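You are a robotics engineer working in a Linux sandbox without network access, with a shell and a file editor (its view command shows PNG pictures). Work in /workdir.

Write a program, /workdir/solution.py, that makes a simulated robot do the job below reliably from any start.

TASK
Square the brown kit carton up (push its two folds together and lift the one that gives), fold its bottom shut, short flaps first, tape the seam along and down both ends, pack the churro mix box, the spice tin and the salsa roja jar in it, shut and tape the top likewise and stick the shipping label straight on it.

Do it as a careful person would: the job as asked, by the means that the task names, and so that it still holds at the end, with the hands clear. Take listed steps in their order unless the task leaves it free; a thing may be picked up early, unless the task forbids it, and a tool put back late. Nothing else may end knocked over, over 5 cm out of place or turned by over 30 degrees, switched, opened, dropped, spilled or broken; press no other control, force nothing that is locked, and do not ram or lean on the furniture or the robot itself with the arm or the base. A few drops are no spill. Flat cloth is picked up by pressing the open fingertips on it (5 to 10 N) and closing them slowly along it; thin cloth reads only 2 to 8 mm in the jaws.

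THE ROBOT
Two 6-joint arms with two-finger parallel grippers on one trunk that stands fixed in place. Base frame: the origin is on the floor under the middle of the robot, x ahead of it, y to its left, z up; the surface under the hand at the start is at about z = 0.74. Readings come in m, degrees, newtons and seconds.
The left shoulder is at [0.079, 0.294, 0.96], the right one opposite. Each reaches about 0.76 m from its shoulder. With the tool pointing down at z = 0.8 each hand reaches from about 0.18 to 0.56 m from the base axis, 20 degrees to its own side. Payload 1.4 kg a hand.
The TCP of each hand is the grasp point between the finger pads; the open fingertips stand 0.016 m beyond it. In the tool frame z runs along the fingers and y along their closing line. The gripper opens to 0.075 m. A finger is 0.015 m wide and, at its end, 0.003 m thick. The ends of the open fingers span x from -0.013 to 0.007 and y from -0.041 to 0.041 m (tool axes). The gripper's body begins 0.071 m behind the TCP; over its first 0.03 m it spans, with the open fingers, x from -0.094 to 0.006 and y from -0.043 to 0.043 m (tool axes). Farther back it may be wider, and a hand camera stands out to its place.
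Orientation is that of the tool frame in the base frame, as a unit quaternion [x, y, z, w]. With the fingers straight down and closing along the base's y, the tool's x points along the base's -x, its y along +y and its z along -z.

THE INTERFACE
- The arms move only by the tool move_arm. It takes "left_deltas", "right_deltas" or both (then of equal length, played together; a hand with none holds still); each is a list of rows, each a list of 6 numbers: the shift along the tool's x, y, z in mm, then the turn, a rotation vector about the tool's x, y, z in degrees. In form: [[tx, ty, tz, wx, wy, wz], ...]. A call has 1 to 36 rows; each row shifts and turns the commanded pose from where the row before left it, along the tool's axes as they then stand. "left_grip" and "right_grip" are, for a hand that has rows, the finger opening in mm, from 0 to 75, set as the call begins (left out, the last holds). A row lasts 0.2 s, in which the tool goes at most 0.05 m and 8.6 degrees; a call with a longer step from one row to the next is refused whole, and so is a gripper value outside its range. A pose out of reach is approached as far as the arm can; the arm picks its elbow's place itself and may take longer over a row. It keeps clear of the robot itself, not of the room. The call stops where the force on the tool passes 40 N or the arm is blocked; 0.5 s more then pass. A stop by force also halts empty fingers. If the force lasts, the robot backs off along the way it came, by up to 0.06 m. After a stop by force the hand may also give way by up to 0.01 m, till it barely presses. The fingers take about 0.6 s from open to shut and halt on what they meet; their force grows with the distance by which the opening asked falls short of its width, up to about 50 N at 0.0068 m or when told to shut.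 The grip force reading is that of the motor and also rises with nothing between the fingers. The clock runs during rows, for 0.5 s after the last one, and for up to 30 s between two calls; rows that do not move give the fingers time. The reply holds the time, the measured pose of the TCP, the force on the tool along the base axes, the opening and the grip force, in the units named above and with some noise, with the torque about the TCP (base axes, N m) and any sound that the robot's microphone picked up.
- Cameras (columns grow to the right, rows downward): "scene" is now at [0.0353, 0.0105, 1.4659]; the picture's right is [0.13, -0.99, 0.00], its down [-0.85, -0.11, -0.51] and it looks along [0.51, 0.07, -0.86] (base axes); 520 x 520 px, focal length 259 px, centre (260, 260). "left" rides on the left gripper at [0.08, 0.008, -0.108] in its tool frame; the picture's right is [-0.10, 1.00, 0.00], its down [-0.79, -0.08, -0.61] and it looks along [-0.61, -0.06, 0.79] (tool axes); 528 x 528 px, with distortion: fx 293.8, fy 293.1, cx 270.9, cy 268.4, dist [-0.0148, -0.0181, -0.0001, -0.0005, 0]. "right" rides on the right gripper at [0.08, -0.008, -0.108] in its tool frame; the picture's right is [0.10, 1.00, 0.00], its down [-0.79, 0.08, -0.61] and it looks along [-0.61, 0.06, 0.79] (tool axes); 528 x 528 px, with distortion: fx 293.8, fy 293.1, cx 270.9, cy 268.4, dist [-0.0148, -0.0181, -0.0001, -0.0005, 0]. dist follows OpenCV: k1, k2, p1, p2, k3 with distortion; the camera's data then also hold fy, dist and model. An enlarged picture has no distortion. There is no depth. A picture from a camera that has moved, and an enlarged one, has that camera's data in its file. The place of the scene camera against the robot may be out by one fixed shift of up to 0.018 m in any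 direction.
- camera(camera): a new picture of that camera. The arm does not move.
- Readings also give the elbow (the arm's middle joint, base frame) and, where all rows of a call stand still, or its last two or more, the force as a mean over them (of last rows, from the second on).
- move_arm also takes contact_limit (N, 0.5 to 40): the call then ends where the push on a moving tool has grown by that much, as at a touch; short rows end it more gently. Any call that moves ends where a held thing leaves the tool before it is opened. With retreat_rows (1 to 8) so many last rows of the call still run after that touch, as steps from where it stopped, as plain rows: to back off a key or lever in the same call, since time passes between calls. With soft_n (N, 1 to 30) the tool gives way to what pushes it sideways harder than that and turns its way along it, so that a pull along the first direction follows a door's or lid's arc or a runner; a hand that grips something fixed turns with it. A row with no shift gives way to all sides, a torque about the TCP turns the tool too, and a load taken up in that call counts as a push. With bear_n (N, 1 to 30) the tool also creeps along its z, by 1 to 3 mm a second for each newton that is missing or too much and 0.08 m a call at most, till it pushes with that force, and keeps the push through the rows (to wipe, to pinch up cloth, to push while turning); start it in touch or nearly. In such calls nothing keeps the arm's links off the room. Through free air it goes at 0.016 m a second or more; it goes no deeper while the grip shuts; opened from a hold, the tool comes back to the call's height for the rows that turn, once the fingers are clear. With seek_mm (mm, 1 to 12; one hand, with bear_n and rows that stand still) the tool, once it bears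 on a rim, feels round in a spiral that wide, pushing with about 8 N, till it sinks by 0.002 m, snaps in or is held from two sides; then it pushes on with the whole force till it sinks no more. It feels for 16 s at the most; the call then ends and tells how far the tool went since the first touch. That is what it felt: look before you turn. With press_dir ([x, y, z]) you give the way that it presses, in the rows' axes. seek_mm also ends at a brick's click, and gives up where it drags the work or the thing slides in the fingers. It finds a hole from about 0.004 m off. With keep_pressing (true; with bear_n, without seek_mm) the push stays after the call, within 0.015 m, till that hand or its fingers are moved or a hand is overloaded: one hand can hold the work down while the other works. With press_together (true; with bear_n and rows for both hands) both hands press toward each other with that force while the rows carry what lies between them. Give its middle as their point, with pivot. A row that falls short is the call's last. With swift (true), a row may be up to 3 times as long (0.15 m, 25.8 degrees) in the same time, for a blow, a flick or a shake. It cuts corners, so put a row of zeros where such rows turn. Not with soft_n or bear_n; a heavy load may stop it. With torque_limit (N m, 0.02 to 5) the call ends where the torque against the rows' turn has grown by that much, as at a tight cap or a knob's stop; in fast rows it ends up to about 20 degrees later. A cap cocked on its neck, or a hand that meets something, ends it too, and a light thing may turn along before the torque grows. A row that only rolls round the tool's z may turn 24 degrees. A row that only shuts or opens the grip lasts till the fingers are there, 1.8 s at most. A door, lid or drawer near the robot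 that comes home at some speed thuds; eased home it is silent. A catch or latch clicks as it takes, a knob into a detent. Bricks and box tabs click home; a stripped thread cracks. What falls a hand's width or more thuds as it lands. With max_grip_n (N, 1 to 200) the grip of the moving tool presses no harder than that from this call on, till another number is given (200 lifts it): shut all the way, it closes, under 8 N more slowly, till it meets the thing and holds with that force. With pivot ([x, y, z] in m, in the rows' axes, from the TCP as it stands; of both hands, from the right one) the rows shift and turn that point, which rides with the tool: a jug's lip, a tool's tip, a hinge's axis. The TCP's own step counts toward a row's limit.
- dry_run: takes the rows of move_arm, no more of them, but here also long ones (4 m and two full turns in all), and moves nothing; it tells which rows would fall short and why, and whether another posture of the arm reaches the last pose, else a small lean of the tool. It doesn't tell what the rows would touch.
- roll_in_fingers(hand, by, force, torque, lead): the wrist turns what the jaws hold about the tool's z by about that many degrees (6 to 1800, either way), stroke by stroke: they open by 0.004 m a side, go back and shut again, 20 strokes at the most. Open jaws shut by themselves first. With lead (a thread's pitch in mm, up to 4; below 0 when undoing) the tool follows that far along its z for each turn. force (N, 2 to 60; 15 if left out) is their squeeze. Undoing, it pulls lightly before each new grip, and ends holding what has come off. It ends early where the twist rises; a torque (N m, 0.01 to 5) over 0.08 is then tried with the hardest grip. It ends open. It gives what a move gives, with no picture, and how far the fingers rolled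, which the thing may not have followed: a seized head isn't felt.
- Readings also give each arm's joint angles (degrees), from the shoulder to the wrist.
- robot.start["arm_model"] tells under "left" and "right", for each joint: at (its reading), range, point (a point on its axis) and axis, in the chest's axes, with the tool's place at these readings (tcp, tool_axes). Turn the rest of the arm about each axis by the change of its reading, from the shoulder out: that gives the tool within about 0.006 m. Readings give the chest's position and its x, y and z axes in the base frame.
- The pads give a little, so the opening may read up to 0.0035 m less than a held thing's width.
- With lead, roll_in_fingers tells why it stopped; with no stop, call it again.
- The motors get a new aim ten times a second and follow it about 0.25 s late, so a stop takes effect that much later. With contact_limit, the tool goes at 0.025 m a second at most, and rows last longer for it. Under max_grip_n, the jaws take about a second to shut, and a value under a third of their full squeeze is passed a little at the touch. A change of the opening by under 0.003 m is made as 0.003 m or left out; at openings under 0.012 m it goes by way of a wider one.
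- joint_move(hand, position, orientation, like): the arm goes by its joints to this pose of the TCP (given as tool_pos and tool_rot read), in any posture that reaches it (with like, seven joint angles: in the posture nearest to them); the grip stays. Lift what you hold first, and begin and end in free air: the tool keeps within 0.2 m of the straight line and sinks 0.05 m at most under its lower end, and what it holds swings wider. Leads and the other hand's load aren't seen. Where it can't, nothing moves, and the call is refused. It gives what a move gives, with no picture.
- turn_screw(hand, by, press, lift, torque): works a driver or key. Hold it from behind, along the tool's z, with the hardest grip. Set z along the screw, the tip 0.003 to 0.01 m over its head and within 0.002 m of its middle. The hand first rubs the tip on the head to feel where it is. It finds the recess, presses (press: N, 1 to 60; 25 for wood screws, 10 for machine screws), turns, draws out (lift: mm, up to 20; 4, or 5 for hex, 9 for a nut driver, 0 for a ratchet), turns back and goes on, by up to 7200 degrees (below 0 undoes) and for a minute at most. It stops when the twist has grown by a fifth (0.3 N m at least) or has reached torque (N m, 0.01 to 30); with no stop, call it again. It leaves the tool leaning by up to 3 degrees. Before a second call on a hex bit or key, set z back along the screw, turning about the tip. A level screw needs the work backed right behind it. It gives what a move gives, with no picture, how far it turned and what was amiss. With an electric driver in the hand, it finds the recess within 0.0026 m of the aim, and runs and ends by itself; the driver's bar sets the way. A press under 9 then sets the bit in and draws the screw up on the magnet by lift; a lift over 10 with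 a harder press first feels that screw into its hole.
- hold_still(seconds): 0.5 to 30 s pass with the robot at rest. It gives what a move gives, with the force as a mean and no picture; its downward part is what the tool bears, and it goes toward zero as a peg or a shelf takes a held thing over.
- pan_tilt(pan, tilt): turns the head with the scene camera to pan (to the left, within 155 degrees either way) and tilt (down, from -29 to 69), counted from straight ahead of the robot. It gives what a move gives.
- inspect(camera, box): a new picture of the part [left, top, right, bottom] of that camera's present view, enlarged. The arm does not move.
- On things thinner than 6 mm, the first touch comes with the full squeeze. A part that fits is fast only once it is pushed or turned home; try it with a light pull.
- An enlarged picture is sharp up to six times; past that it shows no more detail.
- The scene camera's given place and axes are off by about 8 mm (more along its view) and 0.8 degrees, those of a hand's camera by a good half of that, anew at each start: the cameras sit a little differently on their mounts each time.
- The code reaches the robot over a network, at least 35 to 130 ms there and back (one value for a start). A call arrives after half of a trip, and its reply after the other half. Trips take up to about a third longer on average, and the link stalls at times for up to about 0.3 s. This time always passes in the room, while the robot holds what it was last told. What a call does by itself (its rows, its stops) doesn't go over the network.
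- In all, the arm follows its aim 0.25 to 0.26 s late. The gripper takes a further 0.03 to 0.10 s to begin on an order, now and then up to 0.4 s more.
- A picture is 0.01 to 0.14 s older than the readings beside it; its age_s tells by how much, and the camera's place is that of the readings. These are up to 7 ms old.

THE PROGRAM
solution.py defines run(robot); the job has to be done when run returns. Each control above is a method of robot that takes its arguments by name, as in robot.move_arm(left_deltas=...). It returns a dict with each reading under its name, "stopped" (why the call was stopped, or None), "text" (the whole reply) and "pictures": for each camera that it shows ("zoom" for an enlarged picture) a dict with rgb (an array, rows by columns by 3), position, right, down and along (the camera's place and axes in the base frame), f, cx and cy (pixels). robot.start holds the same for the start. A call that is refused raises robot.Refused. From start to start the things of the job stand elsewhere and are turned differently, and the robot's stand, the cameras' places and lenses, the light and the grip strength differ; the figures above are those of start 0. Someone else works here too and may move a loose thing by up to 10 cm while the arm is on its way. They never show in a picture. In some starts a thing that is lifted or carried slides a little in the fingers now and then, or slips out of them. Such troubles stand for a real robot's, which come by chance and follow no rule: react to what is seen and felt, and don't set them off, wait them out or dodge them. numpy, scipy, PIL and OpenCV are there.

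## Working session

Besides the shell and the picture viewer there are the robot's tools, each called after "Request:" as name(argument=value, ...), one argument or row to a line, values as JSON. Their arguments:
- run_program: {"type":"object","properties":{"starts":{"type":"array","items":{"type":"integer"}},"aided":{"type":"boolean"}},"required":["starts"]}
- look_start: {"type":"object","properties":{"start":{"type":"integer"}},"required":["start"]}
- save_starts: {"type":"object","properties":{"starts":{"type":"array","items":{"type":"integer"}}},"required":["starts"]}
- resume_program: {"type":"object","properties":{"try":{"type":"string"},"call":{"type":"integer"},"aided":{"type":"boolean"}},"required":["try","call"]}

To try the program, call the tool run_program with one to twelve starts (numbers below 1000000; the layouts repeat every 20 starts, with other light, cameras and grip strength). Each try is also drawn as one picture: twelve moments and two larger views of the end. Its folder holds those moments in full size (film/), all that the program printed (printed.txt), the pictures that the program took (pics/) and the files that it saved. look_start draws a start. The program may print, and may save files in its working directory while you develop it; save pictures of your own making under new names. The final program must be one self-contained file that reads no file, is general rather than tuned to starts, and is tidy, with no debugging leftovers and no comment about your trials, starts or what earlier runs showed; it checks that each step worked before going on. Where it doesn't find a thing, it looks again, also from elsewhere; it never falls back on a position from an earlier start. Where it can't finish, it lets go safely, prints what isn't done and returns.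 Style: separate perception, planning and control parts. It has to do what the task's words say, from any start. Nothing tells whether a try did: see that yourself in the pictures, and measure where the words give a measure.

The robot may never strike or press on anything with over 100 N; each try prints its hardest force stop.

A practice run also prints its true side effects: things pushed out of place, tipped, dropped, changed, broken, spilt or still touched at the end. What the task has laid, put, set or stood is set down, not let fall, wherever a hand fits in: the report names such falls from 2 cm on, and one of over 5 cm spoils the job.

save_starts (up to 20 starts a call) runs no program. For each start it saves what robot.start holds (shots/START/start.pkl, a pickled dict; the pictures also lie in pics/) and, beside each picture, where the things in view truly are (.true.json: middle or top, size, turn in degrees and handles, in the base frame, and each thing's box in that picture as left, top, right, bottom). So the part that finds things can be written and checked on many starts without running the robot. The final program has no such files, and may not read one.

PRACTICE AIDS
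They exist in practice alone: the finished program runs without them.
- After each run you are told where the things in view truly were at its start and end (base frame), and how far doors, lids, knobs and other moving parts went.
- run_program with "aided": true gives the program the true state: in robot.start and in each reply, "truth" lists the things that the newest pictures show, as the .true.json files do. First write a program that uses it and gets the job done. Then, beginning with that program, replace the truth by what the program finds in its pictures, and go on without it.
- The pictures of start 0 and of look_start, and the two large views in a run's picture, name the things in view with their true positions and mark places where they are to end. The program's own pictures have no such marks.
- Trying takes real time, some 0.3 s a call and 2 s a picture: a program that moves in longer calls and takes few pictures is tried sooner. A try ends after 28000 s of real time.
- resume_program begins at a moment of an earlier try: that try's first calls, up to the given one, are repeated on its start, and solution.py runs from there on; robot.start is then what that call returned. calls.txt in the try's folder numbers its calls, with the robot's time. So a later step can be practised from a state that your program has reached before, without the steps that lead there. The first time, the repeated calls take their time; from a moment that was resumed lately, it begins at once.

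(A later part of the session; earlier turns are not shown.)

```bash
cd /workdir; wc -l src/*.py
```

```text
   121 src/00_geometry.py
   140 src/10_arm.py
   150 src/20_things.py
   303 src/30_vision.py
   176 src/35_find.py
   114 src/40_calibration.py
   173 src/50_room.py
   137 src/52_handling.py
   454 src/54_carton.py
   122 src/56_packing.py
    89 src/58_places.py
   320 src/60_rig.py
   260 src/70_bench.py
   107 src/75_roller.py
   653 src/80_job.py
    16 src/90_run.py
  3335 total
```

```bash
cd /workdir; sed -n 1,330p src/80_job.py
```

```text
# ======================================================================================
# Control: the steps of the job
# ======================================================================================

ATTEMPTS = 7


def in_step(steps):
    """From a list of aims for both hands to a list for each hand."""
    return {hand: [step[hand] for step in steps] for hand in HANDS}


def leaning_into(T, push, slack):
    """A fingertip that pushes sideways stays behind its reading by the slack of the wrist."""
    return shifted(T, slack * push * [1, 1, 0])


class Job(Bench):
    def __init__(self, robot):
        super().__init__(robot)
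        self.places = None
        self.creased = False  # whether the upper short flaps stay level
        self.taped = 0  # how many parts of the tape's way are done
        self.labelled = False

    def fixtures(self):
        return self.room.without("carton", GUN, *GOODS)

    def weight(self):
        return CARTON_WEIGHT + sum(WEIGHTS[name] for name in self.packed)

    # ---- making room ----

    def parking(self, name, swept):
        """Places for one of the goods outside the swept part; best are those that will do until it is packed."""
        start, packing = self.poses[name], Carton(self.places.packing, ON_BOTTOM)
        goals = free_places(name, start[:2, 3], self.table, self.room.without(name, "table"), swept)
        costs = effort(goals, start) - 4 * goals[:, 1, 3] + 2 * (self.places.late.room(name, goals) < .012)
        best = np.argsort(costs)[:400]
        goals, costs = goals[best], costs[best]
        if len(goals):
            solids = self.room.without(name, "carton") + sheets(packing.faces())
            picks = packing_picks(name, goals, *plan_packing_grasps(packing, name, []), solids).max((1, 2))
            costs = costs - np.clip(picks, -.5, 1.2)
        return goals, costs

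    def hemmed_in(self, name):
        """Whether the open carton will keep the left hand from one of the goods."""
        solids = self.fixtures() + sheets(Carton(self.places.packing, ON_BOTTOM).faces())
        return handling(LEFT, self.poses[name][None], grasps(name)[0], solids).max() < .3

    def clear(self, swept):
        """Moves the goods out of the swept part of the table, in whichever order works, and the gun if need be."""
        failure = None
        for name in 2 * sorted(set(GOODS) - set(self.packed), key=lambda name: -self.poses[name][1, 3]):
            if swept.room(name, self.poses[name]) < .004 or self.hemmed_in(name):
                try:
                    plan_transfer(name, self.poses[name], *self.parking(name, swept), self.room.without(name))
                except Failure as error:
                    failure = error
                    continue
                self.carry(name, lambda: self.parking(name, swept))
        if any(swept.room(name, self.poses[name]) < -.012 for name in set(GOODS) - set(self.packed)):
            raise failure or Failure("the goods are in the way")
        if swept.hits(GUN, self.poses[GUN]):
            self.move_gun(swept)

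    def handiness(self, poses):
        """The merit of taking the gun with the grasp for taping, at each of these poses."""
        solids = self.room.without(GUN, "carton") + sheets(Carton(self.places.taping, ON_FLAPS).faces())
        return handling(RIGHT, poses, TAPING_GRASP[None], solids)[:, 0]

    def move_gun(self, swept):
        """Lays the gun clear of the swept part, and handy for taping if it can."""
        def choose():
            goals = free_places(GUN, self.poses[GUN][:2, 3], self.table, self.room.without(GUN, "table"), swept, .35)
            handy, room = self.handiness(goals), self.places.late.room(GUN, goals)
            return goals, effort(goals, self.poses[GUN]) + 1.5 * (handy < .4) - np.clip(handy, -2, .8) / 2 - 15 * np.minimum(room, .02)

        self.carry(GUN, choose, [RIGHT])

    def stage_gun(self):
        for _ in range(2):
            if self.handiness(self.poses[GUN][None])[0] < .15:
                self.move_gun(Swept(cartons=[self.carton, Carton(self.places.taping, ON_FLAPS)]))

    def return_gun(self):
        """Lays the gun where it was taken from, by way of another place if no one grasp suits both."""
        def choose():
            shifts = np.array(list(itertools.product((-.012, 0, .012), (-.012, 0, .012), (-6, 0, 6))))
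            goals = [resting(GUN, *(place_of(home) + shift)) for shift in shifts]
            stops = free_places(GUN, home[:2, 3], self.table, self.room.without(GUN, "table"), Swept(), .15)
            return np.array([*goals, *stops]), np.r_[np.abs(shifts) @ [15, 15, .03], 4 + 5 * effort(stops, home)]

        home = self.homes.get(GUN)
        for _ in range(4):
            if home is None or all(gap(self.poses[GUN] @ pose(point), home @ pose(point))[0] < .03 for point in (0 * X, ROLL)):
                return
            self.carry(GUN, choose, [RIGHT])
        raise Failure("the tape gun is not back in its place")

    # ---- squaring ----

    def slide_flat(self, goal):
        """Draws the flat carton to the goal under the fingertips."""
        rig = self.rig
        strokes, width = planned(*plan_sliding(self.carton, goal, self.table, self.room.without("carton")), "reach the flat carton")
        self.rest(*set(HANDS) - set(strokes))
        rig.travel({hand: shifted(poses[0], .03 * Z) for hand, poses in strokes.items()}, dict.fromkeys(strokes, width))
        self.expect_carton()
        for hand, poses in strokes.items():
            force = 5 * (.4 * unit(poses[-1][:3, 3] - poses[0][:3, 3]) - Z)
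            strokes[hand] = [poses[0], Aim(poses[0], -5 * Z), *(Aim(T, force) for T in poses[1:]), poses[-1], shifted(poses[-1], .03 * Z)]
        rig.stroke(strokes, speed=.08)
        self.note_carton(goal)
        self.rest(*strokes)
        self.see_carton()

    def square_up(self):
        """Makes room, brings the flat carton within reach of both hands and squares it."""
        def plan(solids):
            return next(plan_squaring([self.carton.place], self.table, solids))

        if self.carton.corner > 76:
            return
        if self.places is None or self.carton.corner < 12 and self.carton.off(self.places.flat) > .03 < self.carton.off(self.places.squaring):
            self.places = Places(self.carton.but(corner=FLAT), self.table, self.fixtures(), self.room.solids[GUN])
        places = self.places
        self.clear(places.early)
        for slides in range(4):
            near = self.carton.off(places.squaring) < .025 + .01 * slides and abs(self.carton.place[2] - places.squaring[2]) < 4 + 2 * slides
            least = min(places.squaring_score - .4 * (1 + slides) if near else np.inf, 0 if self.carton.corner > 12 else np.inf)
            styles, score = plan(self.fixtures())
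            if plan(self.room.without("carton"))[1] <= least < score:
                self.clear(places.early + squaring_sweep(self.carton, styles))
            styles, score = plan(self.room.without("carton"))
            if score > least:
                return self.square(styles)
            self.slide_flat(Carton(places.squaring, corner=FLAT))
        raise Failure("the flat carton does not come to its place")

    def break_open(self, styles):
        """Feels for the table beside both folds, pushes the carton against the left fingertip and lifts the right fold."""
        rig, carton = self.rig, self.carton
        floors = dict.fromkeys(HANDS, 0.)

        def on_floor(*steps):
            return in_step([{hand: Aim(shifted(aim.T, floors[hand] * Z), aim.force, aim.at) for hand, aim in step.items()} for step in steps])

        rig.travel({hand: aim.T for hand, aim in skidding(carton, styles, .014, .04).items()}, {LEFT: 0, RIGHT: SKID})
        self.expect_carton()
        for _ in range(2):
            rig.stroke(on_floor(skidding(carton, styles, .014, 0, 0, 2.5)), speed=.08)
            floors = {hand: np.clip(floors[hand] - rig.lag(hand)[2], -.012, .012) for hand in HANDS}
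        along = carton.ground[:3, 0]
        carton = carton.but(place=carton.place - (.014 + rig.lag(LEFT) @ along) * along)
        self.note_carton(carton)
        steps = [skidding(carton, styles, 0, 0, push, 2.5) for push in (0, 5, 8, 13)]
        for step, up, push in zip(steps[2:], (.04, .05), (8, 13)):
            step[RIGHT] = fold_aim(carton, RIGHT, styles[RIGHT], .257, up, (-push, 0))
        rig.stroke(on_floor(*steps), speed=.04)

    def square(self, styles):
        """Raises the right fold and bends the corners past square until they stay so."""
        rig = self.rig
        if self.carton.corner < 12:
            self.break_open(styles)
            carton = self.carton
        else:
            carton = self.carton
            rig.travel({hand: aim.T for hand, aim in raising(carton, styles, carton.corner, 0, .02).items()}, {LEFT: 0, RIGHT: SKID})
            rig.stroke(in_step([raising(carton, styles, carton.corner, 0)]), speed=.06)
        rig.stroke(in_step([raising(carton, styles, max(corner, carton.corner), push) for corner, push in ((35, 13), (50, 9))]), speed=.06)
        if np.linalg.norm(np.subtract(*(apply(rig.tool(hand), FOLD_TIPS[hand]) for hand in HANDS))) > .35:
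            raise Failure("the carton did not open")
        rig.stroke(in_step([raising(carton, styles, *step) for step in ((70, 5), (90, 3), (112, 3), (133, 3.5))]), speed=.08)
        rig.pause(5)
        steps = [raising(carton, styles, corner, 0, .018) for corner in (115, 95, 70)]
        self.note_carton(Carton(carton.place))
        rig.stroke(in_step(steps + [{hand: backed(aim.T, .04) for hand, aim in steps[-1].items()}]), speed=.15)
        self.see_carton(*self.other_states())
        if self.carton.corner <= 76:
            raise Failure("the carton does not stay square")

    # ---- turning ----

    def turn(self, goal, angle):
        """Takes the carton by its ends, rolls it about its length and sets it down at the goal."""
        rig, start = self.rig, self.carton
        poses, lengthwise, width = planned(*plan_turning(start, goal, angle, self.room.without("carton")), "turn the carton")
        squeeze = SQUEEZE + len(self.packed)

        def aims(k, off=0., push=0., lift=0.):
            return {hand: Aim(shifted(poses[hand][k], -SIDE[hand] * off * lengthwise[k]), SIDE[hand] * push * lengthwise[k] + lift * Z)
                    for hand in HANDS}

        rig.travel({hand: aim.T for hand, aim in aims(0, .025).items()}, {LEFT: width, RIGHT: 0})
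        self.expect_carton()
        rig.stroke(in_step([aims(0), aims(0, 0, squeeze)]), speed=.06)
        if abs((rig.lag(LEFT) - rig.lag(RIGHT)) @ lengthwise[0]) > .022:
            raise Failure("the hands did not meet the carton's ends")
        rig.stroke(in_step([aims(k, 0, squeeze, self.weight() / 2) for k in range(1, len(lengthwise) - 1)] + [aims(-1, 0, squeeze)]), speed=.1)
        self.note_carton(goal)
        rig.stroke(in_step([aims(-1), aims(-1, .03)]), speed=.08)
        if not self.see_carton(*[start.but(place=goal.place)] * bool(angle)) or self.carton.stance != goal.stance:
            raise Failure("the carton did not turn")

    def grip_flap(self, hand, T):
        self.rig.stroke({hand: [T]})
        self.rig.grip({hand: 0}, max_grip_n=200)
        if not .0012 < self.rig.widths[hand] < .008:
            raise Failure("the jaws missed a flap")

    def lead(self, goal, plan, force):
        """Takes the carton by a flap and leads it to the goal, with a force for its weight or friction."""
        rig, start = self.rig, self.carton
        hand, (*poses, entry, exit) = planned(*plan, "take the carton by a flap")
        self.rest(OTHER[hand])
        rig.travel({hand: entry}, {hand: LEADING_GAP})
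        self.expect_carton()
        self.grip_flap(hand, poses[0])
        rig.stroke({hand: [*(Aim(T, force) for T in poses[1:-1]), poses[-1]]}, speed=.1)
        self.note_carton(goal)
        rig.grip({hand: LEADING_GAP})
        rig.stroke({hand: [exit]}, speed=.2)
        if not self.see_carton(*[start.but(place=goal.place)] * (start.stance != goal.stance)) or self.carton.stance != goal.stance:
            raise Failure("the carton did not follow the hand")

    def shift(self, place, within=.02):
        """Slides the carton to a place, by a flap or else between both hands."""
        for tries in range(3):
            if self.carton.off(place) > within + .008 * tries:
                goal = self.carton.but(place=place)
                plan = plan_leading(self.carton, goal, self.room.without("carton"))
                if plan[1] > -9 or self.carton.loose and self.carton.short.min() < 80:
                    self.lead(goal, plan, self.weight() / 2 * unit(goal.T[:3, 3] - self.carton.T[:3, 3]))
                else:
                    self.turn(goal, 0)

    def roll_up(self, handy):
        """Stands the lying carton on its far end, after sliding it to the handy place or near it if need be."""
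        solids = self.room.without("carton")

        def score(place):
            goal = self.carton.but(place=place)
            leading = plan_leading(self.carton, goal, solids)[1] + .5 if goal.loose else 1
            return min(self.places.upright(goal, solids)[1], leading, 100 * clearance(surface_points(goal.faces()), .005, solids[1:]))

        if self.places.upright(self.carton, solids)[1] < -.3:
            self.shift(max(handy + np.array([(0, 0, 0), (.02, -.04, -5), (.04, -.08, -5), (.04, 0, 0)]), key=score), .012)
        goal = self.places.upright(self.carton, solids)[0]
        self.lead(goal, plan_standing(self.carton, goal, solids), self.weight() * Z)

    def stand_up(self):
        """Stands the squared carton bottom up."""
        if self.carton.stance == LYING:
            self.square_up()
            self.roll_up(self.places.squaring + DRIFT)

    def turn_over(self):
        """Stands the carton on its taped bottom, in two quarter turns."""
        lying = Carton(self.places.turning, short=90, long=90)
        if self.carton.stance == ON_FLAPS:
            self.clear(self.places.turning_over_sweep(self.fixtures(), self.room.solids[GUN]))
            if plan_turning(self.carton, lying, -90, self.room.without("carton"))[1] < .1:
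                self.shift(lying.place, .012)
            self.turn(lying, -90)
        if self.carton.stance == LYING:
            self.roll_up(lying.place)

    # ---- folding and taping ----

    def fold(self, hand, poses, pushes, backing):
        """Folds a long flap step by step as it gives. The other hand may back the carton, and then feels how far it sways."""
        rig, other, (along, across) = self.rig, OTHER[hand], self.carton.lid[:3, :2].T
        flap, inward, last = np.equal(LONG, LONG[hand == LEFT]), unit(pushes[0] * [1, 1, 0]), len(poses) - 1
        least = 6 if self.carton.long[flap][0] < 5 else 2.5
        rig.stroke({hand: poses[:1], **({other: [backing]} if backing else {})})
        origin, sway, farther, force, steps = rig.lag(other), np.zeros(3), 0., (least + .5) * pushes[1], [1]
        while len(steps) < 16:
            k = steps[-1]
            paths = {hand: [Aim(shifted(leaning_into(poses[k], pushes[k], .007), sway + farther * inward), force)]}
            if backing:
                paths[other] = [Aim(backing.T, backing.force - np.clip(force @ across, -BACKING, BACKING) * across)]
            self.note_carton(self.carton.but(long=np.maximum(self.carton.long, flap * SPRUNG * PLOUGHING[k] / 90)))
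            rig.stroke(paths, speed=.1)
            swayed = bool(backing) * (origin - rig.lag(other)) @ across * across
            lag, sway = rig.lag(hand) + swayed - sway, swayed
            arrived = k == last and lag @ (inward - Z) < .016
            if k > 2 and (lag[2] > .024 or lag @ inward < -.032 or np.linalg.norm(sway) > .018) or arrived and abs(lag[2]) > .0095:
                raise Failure("the fingers have slipped off a long flap")
            if arrived:
                return sway + farther * inward
            force = force + rig.force_for(hand, lag)
            pushing, aside = np.clip(force @ pushes[k], least, 14), force - force @ pushes[k] * pushes[k]
            if k == last:  # the tip has slid down the flap toward its crease
                k, farther, pushing, aside = last - 2, farther + .01, least, 0 * Z
            elif lag @ pushes[k] < .009 and (abs(lag @ np.cross(pushes[k], along)) < .012 or steps[-3:] == [k] * 3):
                k += 1
            force = pushing * pushes[k] + aside / max(1, np.linalg.norm(aside) / STRAYING[hand][k])
            steps.append(k)
        self.creased = self.carton.long[0] > 25
        raise Failure("a long flap does not give")

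    def crease(self, wall):
        """Bends a short flap in between the jaws; the hand bears down through the carton's middle."""
        rig, carton = self.rig, self.carton
        hand, (*poses, entry, exit) = planned(*plan_creasing(carton, wall, self.room.without("carton")), "crease a short flap")
        self.rest(OTHER[hand])
        rig.travel({hand: entry}, {hand: LEADING_GAP})
        self.expect_carton()
        self.grip_flap(hand, poses[0])
        bending = [*poses[1:-1], between(*poses[-3:-1], 1.25)]
        self.note_carton(carton.but(short=np.where(np.equal(SHORT, wall), CREASED, carton.short)))
        rig.stroke({hand: [Aim(T, -3.5 * Z, apply(inv(T), carton.lid[:3, 3])) for T in bending]}, speed=.1, wait=2)
        rig.stroke({hand: poses[-1:]})
        rig.grip({hand: LEADING_GAP})
        rig.stroke({hand: [exit]}, speed=.2)
        if not self.see_carton() or abs(self.carton.corner - 90) > 14:
            raise Failure("the carton went askew under a short flap")

    def overbend_short_flaps(self):
        """Bends both short flaps far past level, since they spring back by two fifths."""
        rig = self.rig
        poses, pushes = planned(*plan_overbending(self.carton, self.room.without("carton")), "fold the short flaps")
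        rig.travel({hand: poses[hand][0] for hand in HANDS}, dict.fromkeys(HANDS, 0))
        self.expect_carton()
        rig.stroke({hand: [poses[hand][1], Aim(poses[hand][2], 1.5 * pushes[hand][2])] for hand in HANDS}, speed=.1)
```

```bash
cd /workdir; sed -n 330,660p src/80_job.py; cat src/90_run.py
```

```text
        rig.stroke({hand: [poses[hand][1], Aim(poses[hand][2], 1.5 * pushes[hand][2])] for hand in HANDS}, speed=.1)
        self.note_carton(self.carton.but(short=60))
        forces = np.full(2, 4.5)
        for k in (3, 4, 5, 6, 6):
            rig.stroke({hand: [Aim(leaning_into(poses[hand][k], pushes[hand][k], .018), force * pushes[hand][k])]
                        for hand, force in zip(HANDS, forces)}, speed=.1)
            forces = np.clip(forces + [rig.force_for(hand, rig.lag(hand)) @ pushes[hand][k] for hand in HANDS], 3, 8)
            forces = np.clip(forces, forces.mean() - .6, forces.mean() + .6)
        bent = all(rig.lag(hand) @ pushes[hand][6] < (.022 if self.packed else .014) for hand in HANDS)
        rig.pause(8)
        rig.stroke({hand: [*poses[hand][[5, 4, 3, 2, 1]], raised(hand, poses[hand][1], .04)] for hand in HANDS}, speed=.15)
        if not bent:
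            raise Failure("the short flaps do not give")
        self.note_carton(self.carton.but(short=90))
        self.see_carton()

    def fold_short_flaps(self):
        def score(place):
            carton, solids = self.carton.but(place=place), self.room.without("carton")
            return min([plan_overbending(carton, solids)[1]] + [plan_creasing(carton, wall, solids)[1] for wall in uncreased])

        while not self.creased:
            uncreased = [wall for wall, angle in zip(SHORT, self.carton.short) if angle < 15]
            if self.carton.short.min() > 80 and score(self.carton.place) <= -9:
                return
            if score(self.carton.place) < -.3:
                self.shift(max(self.places.folding, key=score))
            if uncreased:
                self.crease(uncreased[0])
            else:
                self.overbend_short_flaps()
                self.creased = True

    def shut_long_flaps(self):
        """Folds the far long flap and pins it, then folds the near one; the left hand stays on both."""
        rig, across = self.rig, self.carton.lid[:3, 1]
        grip, poses, pushes, spreading = planned(*plan_long_flaps(self.carton, self.room.without("carton")), "shut the long flaps")
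        *far, above = poses[RIGHT]
        if self.carton.long[1] > 15:
            grip = shifted(grip, .045 * Z)
        rig.travel({LEFT: shifted(grip, .055 * Z), RIGHT: above}, {LEFT: GRIPPING_GAP, RIGHT: 0})
        self.expect_carton()
        rig.stroke({LEFT: [grip]})
        origin = rig.lag(LEFT)
        rig.grip({LEFT: .001}, max_grip_n=200)
        gripped = rig.widths[LEFT] > .0015
        self.fold(RIGHT, far, pushes[RIGHT], Aim(grip, -4 * Z) if gripped else None)
        pin = Aim(rig.aims[RIGHT].T, -PINNING * Z)
        rig.stroke({LEFT: [grip], RIGHT: [pin]})
        if rig.lag(RIGHT)[2] > .018:
            raise Failure("the fingers have slipped off a long flap")
        drift = gripped * (origin - rig.lag(LEFT)) @ across * across
        self.note_carton(self.carton.but(place=self.carton.place + drift))
        if not gripped:
            place = self.carton.place
            self.see_carton()
            drift = (self.carton.place - place) * [1, 1, 0]
            rig.travel({LEFT: shifted(grip, drift)})
        *near, above = [shifted(T, drift) for T in poses[LEFT]]
        rig.grip({LEFT: .03})
        rig.stroke({LEFT: [shifted(grip, .055 * Z + drift)]}, speed=.15)
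        rig.stroke({LEFT: [raised(LEFT, above, .03), above]}, speed=.2, turning=40, openings={LEFT: 0})
        drift = drift + self.fold(LEFT, near, pushes[LEFT], pin)
        spreading = [Aim(shifted(T, drift), -force * Z) for T, force in zip(spreading, SPREADING)]
        rig.stroke({LEFT: spreading[:2], RIGHT: [pin]})
        lack = np.clip(rig.lag(LEFT) @ across, 0, .022)
        rig.stroke({LEFT: [Aim(shifted(aim.T, -lack / 2 * across), aim.force) for aim in spreading[2:]]}, openings={LEFT: HOLDING_GAP + lack})
        rig.lift_off(RIGHT)
        if abs(rig.lag(LEFT)[2]) > .012 or abs(rig.lag(LEFT) @ across) > .014:
            raise Failure("the long flaps do not lie flat")
        self.note_carton(self.carton.but(short=90, long=90))

    def take_gun(self):
        for _ in range(3):
            self.stage_gun()
            try:
                if self.take(RIGHT, GUN, TAPING_GRASP):
                    return
            except Stopped:
                if self.rig.loads[RIGHT]:
                    raise
                self.rig.stroke({RIGHT: [backed(self.rig.tool(RIGHT), APPROACH)]}, openings={RIGHT: OPEN}, max_grip_n=200)
                self.find(GUN)
        raise Failure("the tape gun could not be picked up")

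    def measure_for_taping(self):
        """Measures the carton with the camera of the hand that is to guide the gun."""
        seen = self.see_carton()
        carton, fit = self.sight_carton(self.carton, hand=RIGHT)
        if fit > SURE:
            self.note_carton(carton)
        elif not seen:
            raise Failure("the carton is not to be seen")

    def lay(self, roller, part, places):
        """Rolls one of the four parts of the tape on; a part that was done before makes no sound."""
        if not self.rig.aims[RIGHT].force.any():
            roller.land(*places[0])
        roller.roll(places, part < self.taped)
        self.taped = max(self.taped, part + 1)
        self.note_carton(roller.carton)

    def tape(self):
        """Runs one strip up the right wall, along the seam and down the left wall, and cuts it."""
        rig, roller = self.rig, Roller(self.rig, self.carton)
        wall, first_half, second_half = TAPE_WAY
        if self.taped < 2:
            roller.come(*first_half[0])
            roller.feel(*first_half[0])
            roller.glide((*first_half[0], .014), (-END - BEND / 2, 106, .025), (-END - BEND, 110, .028), (*wall[0], .025), (*wall[0], .01))
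            self.lay(roller, 0, wall)
            roller.glide(wall[-1], (-END - BEND, 110, .01), (-END - BEND / 2, 106, .014), (*first_half[0], .012))
            self.lay(roller, 1, first_half)
            self.lift_left()
        else:
            roller.come(*second_half[0])
        self.lay(roller, 2, second_half)
        last, hold = planned(*plan_taping(self.carton, self.room.without("carton")), "hold the carton against the roller")
        roller.glide(second_half[-1], (END, last, .012), (END + BEND / 2, last, .02), (END + BEND, last, .022))
        rig.travel({LEFT: shifted(hold.T, .03 * Z)}, {LEFT: 0})
        rig.stroke({LEFT: [hold.T, Aim(hold.T, hold.force * Z), hold]})
        roller.glide((END + BEND, last, .03), (BRINK, last, .025), (BRINK, last, .006))
        self.lay(roller, 3, [(BRINK, last), (TAIL, last)])
        roller.glide((TAIL, last), (TAIL + .01, last, .008))
        self.lift_left()
        roller.glide(*CUTTING)

    def lift_left(self):
        self.rig.lift_off(LEFT)
        self.rest(LEFT)

    def seal(self):
        """Folds the upper end shut, short flaps first, and tapes it."""
        if self.taped < 4:
            self.stage_gun()
            self.fold_short_flaps()
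            if self.carton.off(self.places.taping) > .035 or tapability(self.carton, self.room.without("carton")) < 0:
                with contextlib.suppress(NoWay):
                    self.shift(self.places.taping, .012)
            if self.taped < 2:
                self.shut_long_flaps()
            self.measure_for_taping()
            self.take_gun()
            self.tape()
            self.put(RIGHT, self.poses[GUN])
        self.see_carton(self.carton.but(long=SPRUNG))
        self.taped = 0
        if self.carton.long.min() < 80:
            raise Failure("the tape does not hold the flaps")
        self.creased = False

    # ---- packing and labelling ----

    def pick_for_packing(self, name, beside):
        """Picks one of the goods up with a grasp that leaves room in the carton, after laying it handier if need be."""
        grips, rooms = plan_packing_grasps(self.carton, name, beside)

        def handier():
            goals = free_places(name, self.poses[name][:2, 3], self.table, self.room.without(name, "table"), Swept(cartons=[self.carton]))
            goals = goals[np.argsort(effort(goals, self.poses[name]) - 4 * goals[:, 1, 3])[:600]]
            picks = packing_picks(name, goals, grips, rooms, self.room.without(name)).max((1, 2))
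            return goals[picks > -9], effort(goals[picks > -9], self.poses[name]) - picks[picks > -9]

        for _ in range(4):
            scores = packing_picks(name, self.poses[name][None], grips, rooms, self.room.without(name))[0]
            side, k = np.unravel_index(scores.argmax(), scores.shape)
            if scores.max() <= -9:
                self.carry(name, handier)
            elif self.take(LEFT, name, symmetries(name)[side] @ grips[k]):
                self.rig.loads[LEFT].T = self.rig.loads[LEFT].T @ symmetries(name)[side]
                return grips[k]
        raise Failure(f"the {name} could not be picked up")

    def pack(self, name):
        """Sets one of the goods down on the carton's floor."""
        rig = self.rig
        if name in self.packed:
            return
        if self.carton.off(self.places.packing) > .05 or roominess(self.carton) < roominess(self.carton.but(place=self.places.packing)) - .002:
            self.shift(self.places.packing, .012)
        self.rest(RIGHT)
        beside = [s for other, T in self.packed.items() for s in thing_solids(other, self.carton.ground @ T)]
        grip = self.pick_for_packing(name, beside)
        self.see_carton()
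        way = plan_packing_way(self.carton, name, grip, beside)
        rig.travel({LEFT: way[-1]})
        self.expect_carton()
        for level, legs in ((5, way[5:4:-1]), (2, way[4:1:-1]), (0, way[1::-1])):
            rig.stroke({LEFT: legs}, speed=.09)
            if level == 2:
                rig.settle(LEFT)
            if rig.lag(LEFT)[2] < -.018:
                rig.stroke({LEFT: way[level + 1:]})
                raise Failure(f"the {name} does not go down into the carton")
        if not rig.holds(LEFT):
            raise Failure(f"the {name} has slipped out of the fingers")
        self.packed[name] = resting_in(name, inv(self.carton.ground) @ rig.tool(LEFT) @ rig.loads[LEFT].T)
        rig.loads[LEFT] = None
        rig.grip({LEFT: gripped_width(name) + .012}, max_grip_n=200)
        rig.stroke({LEFT: way[1:]}, speed=.15)

    def label_on_feeder(self):
        return self.confirm(LABEL, [self.rig.view("scene", apply(self.poses[LABEL], CORNERS * .11))], self.poses[LABEL])

    def label_on_carton(self):
        """The label's place on the carton's top, if it is there."""
        lid = self.carton.lid @ pose(BOARD * Z)
        for hand in (None, RIGHT):
            view = self.look_from(hand, lid[:3, 3]) if hand else self.rig.view("scene", apply(lid, CORNERS * [.16, .12, .02]))
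            place, fit = fit_thing([view], LABEL, self.carton.place - [0, 0, 90], (.05, .05, 15), pose((lid[2, 3] - SHAPES[LABEL][1]) * Z))
            if fit > LIKELY:
                return place_of(inv(self.carton.ground) @ planar(*place, TABLE))

    def pinch_label(self, pinch):
        """Takes the label by its overhang and lifts it; the fingers go in deeper each time that it stays behind."""
        rig, label = self.rig, self.poses[LABEL]
        rig.travel({LEFT: backed(label @ pinch, .045)}, {LEFT: PINCH_GAP})
        shift, fit = find_label_shift(rig.view(LEFT), label)
        if fit < SURE and not self.label_on_feeder():
            raise Failure("the label is not where it was")
        for deeper in (.004, .009, .014):
            at = label @ pose((fit > SURE) * shift @ label[:3, :3] * [1, .5, 1] + [0, deeper, -DROOP]) @ pinch
            rig.stroke({LEFT: [backed(at, .035)]}, speed=.08)
            rig.settle(LEFT)
            rig.stroke({LEFT: [at]}, speed=.08)
            rig.grip({LEFT: 0}, wait=.6)
            rig.stroke({LEFT: [shifted(at, .015 * Z), shifted(at, .07 * Z)]}, speed=.06)
            shift, fit = find_label_shift(rig.view(LEFT), label)
            if fit < .6:
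                return
            rig.stroke({LEFT: [backed(shifted(at, .07 * Z), .045)]}, openings={LEFT: PINCH_GAP})
        raise Failure("the fingers miss the label")

    def lay_label(self):
        """Lays the label along the seam and presses it on."""
        rig = self.rig

        def plan(carton):
            return plan_label(self.poses[LABEL], carton, self.room.without(LABEL, "carton"))

        if plan(self.carton)[1] < .35:
            self.shift(max(self.places.labelling, key=lambda place: plan(self.carton.but(place=place))[1]))
        self.rest(*HANDS)
        if not self.label_on_feeder():
            self.find(LABEL, around(self.poses[LABEL], .13))
        pinch, held, spot, laying, taps = planned(*plan(self.carton), "stick the label on")
        self.pinch_label(pinch)
        del self.room.solids[LABEL]
        rig.loads[LEFT] = Load(LABEL, held)
        rig.travel({LEFT: laying[0]})
        if self.label_on_feeder():
            rig.loads[LEFT] = None
            raise Failure("the fingers missed the label")
        self.expect_carton()
        rig.stroke({LEFT: laying[1:]}, speed=.05)
        rig.loads[LEFT], self.labelled = None, True
        rig.travel({RIGHT: shifted(taps[0], .03 * Z)}, {RIGHT: .04})
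        rig.stroke({RIGHT: [taps[0], Aim(taps[0], -TAPPING * Z)]}, speed=.08)
        rig.grip({LEFT: .008})
        away = shifted(laying[-1], -.03 * spot[:3, 1])
        rig.stroke({LEFT: [away, raised(LEFT, away, .04)]}, speed=.05)
        self.rest(LEFT)
        for width in (.056, .016):
            rig.stroke({RIGHT: [rig.aims[RIGHT].T, shifted(rig.aims[RIGHT].T, .012 * Z)]})
            rig.grip({RIGHT: width})
            rig.stroke({RIGHT: [aim for T in taps for aim in (shifted(T, .01 * Z), T, Aim(T, -TAPPING * Z), Aim(T, -TAPPING * Z), T, shifted(T, .01 * Z))]})
            taps = taps[::-1]
        rig.stroke({RIGHT: [raised(RIGHT, taps[0], .05)]})

    def stick_label(self):
        if not self.labelled:
            self.lay_label()
        self.rest(*HANDS)
        self.see_carton()
        place = self.label_on_carton()
        if place is None:
            self.find(LABEL, around(self.poses[LABEL], .06))
            self.labelled = False
            raise Failure("the label has stayed on the feeder")
        if abs(wrap(place[2] + 90, 180)) > 10:
            print("The label has come to lie askew.")

    # ---- the whole job ----

    def other_states(self):
        """What else the carton may look like after a step that went amiss."""
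        carton = self.carton
        if carton.stance == LYING and carton.loose:
            return [carton.but(corner=corner) for corner in (FLAT, 25, 45, 65, 90)] + [Carton(carton.place, ON_FLAPS)]
        if carton.stance == LYING:
            return [Carton(carton.place, ON_BOTTOM), Carton(carton.place, ON_FLAPS, short=90, long=90)]
        states = [carton.but(long=SPRUNG if carton.long.min() > 80 else 90)] * bool(self.taped)
        if carton.loose:
            return states + [Carton(carton.place, corner=corner) for corner in (60, 90) if carton.short.max() < 20]
        return states + [Carton(carton.place, short=90, long=90)] * (not self.packed)

    def recover(self):
        if self.creased and self.taped < 2:
            self.note_carton(self.carton.but(long=np.minimum(self.carton.long, SPRUNG)))
        self.let_go()
        if self.places:
            self.see_carton(*self.other_states())
            if self.carton.long.min() < 80:
                self.taped = min(self.taped, 1)
        for name in sorted(set(self.fallen) - set(self.packed)):
            self.retrieve(name)

    def attempt(self, step, *arguments):
        """Does a step, with a fresh look and a new beginning where it fails."""
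        for tries in itertools.count(1):
            try:
                if tries > 1:
                    self.recover()
                return step(*arguments)
            except Failure:
                if tries == ATTEMPTS:
                    raise

    def steps(self):
        return [("finding the things", self.survey), ("squaring the carton", self.square_up),
                ("standing it bottom up", self.stand_up), ("shutting and taping its bottom", self.seal),
                ("turning it over", self.turn_over), *((f"packing the {name}", self.pack, name) for name in GOODS),
                ("shutting and taping its top", self.seal), ("sticking the label on", self.stick_label),
                ("putting the tape gun back", self.return_gun)]


def run(robot):
    job = Job(robot)
    steps = job.steps()
    try:
        while steps:
            job.attempt(*steps[0][1:])
            steps.pop(0)
    except (Failure, robot.Refused) as failure:
        print(f"Stopped because {failure}. Not done:", "; ".join(step[0] for step in steps))
    for ending in (job.let_go, job.return_gun, job.let_go):
        try:
            ending()
        except (Failure, robot.Refused) as failure:
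            print(f"Could not tidy up: {failure}")
```

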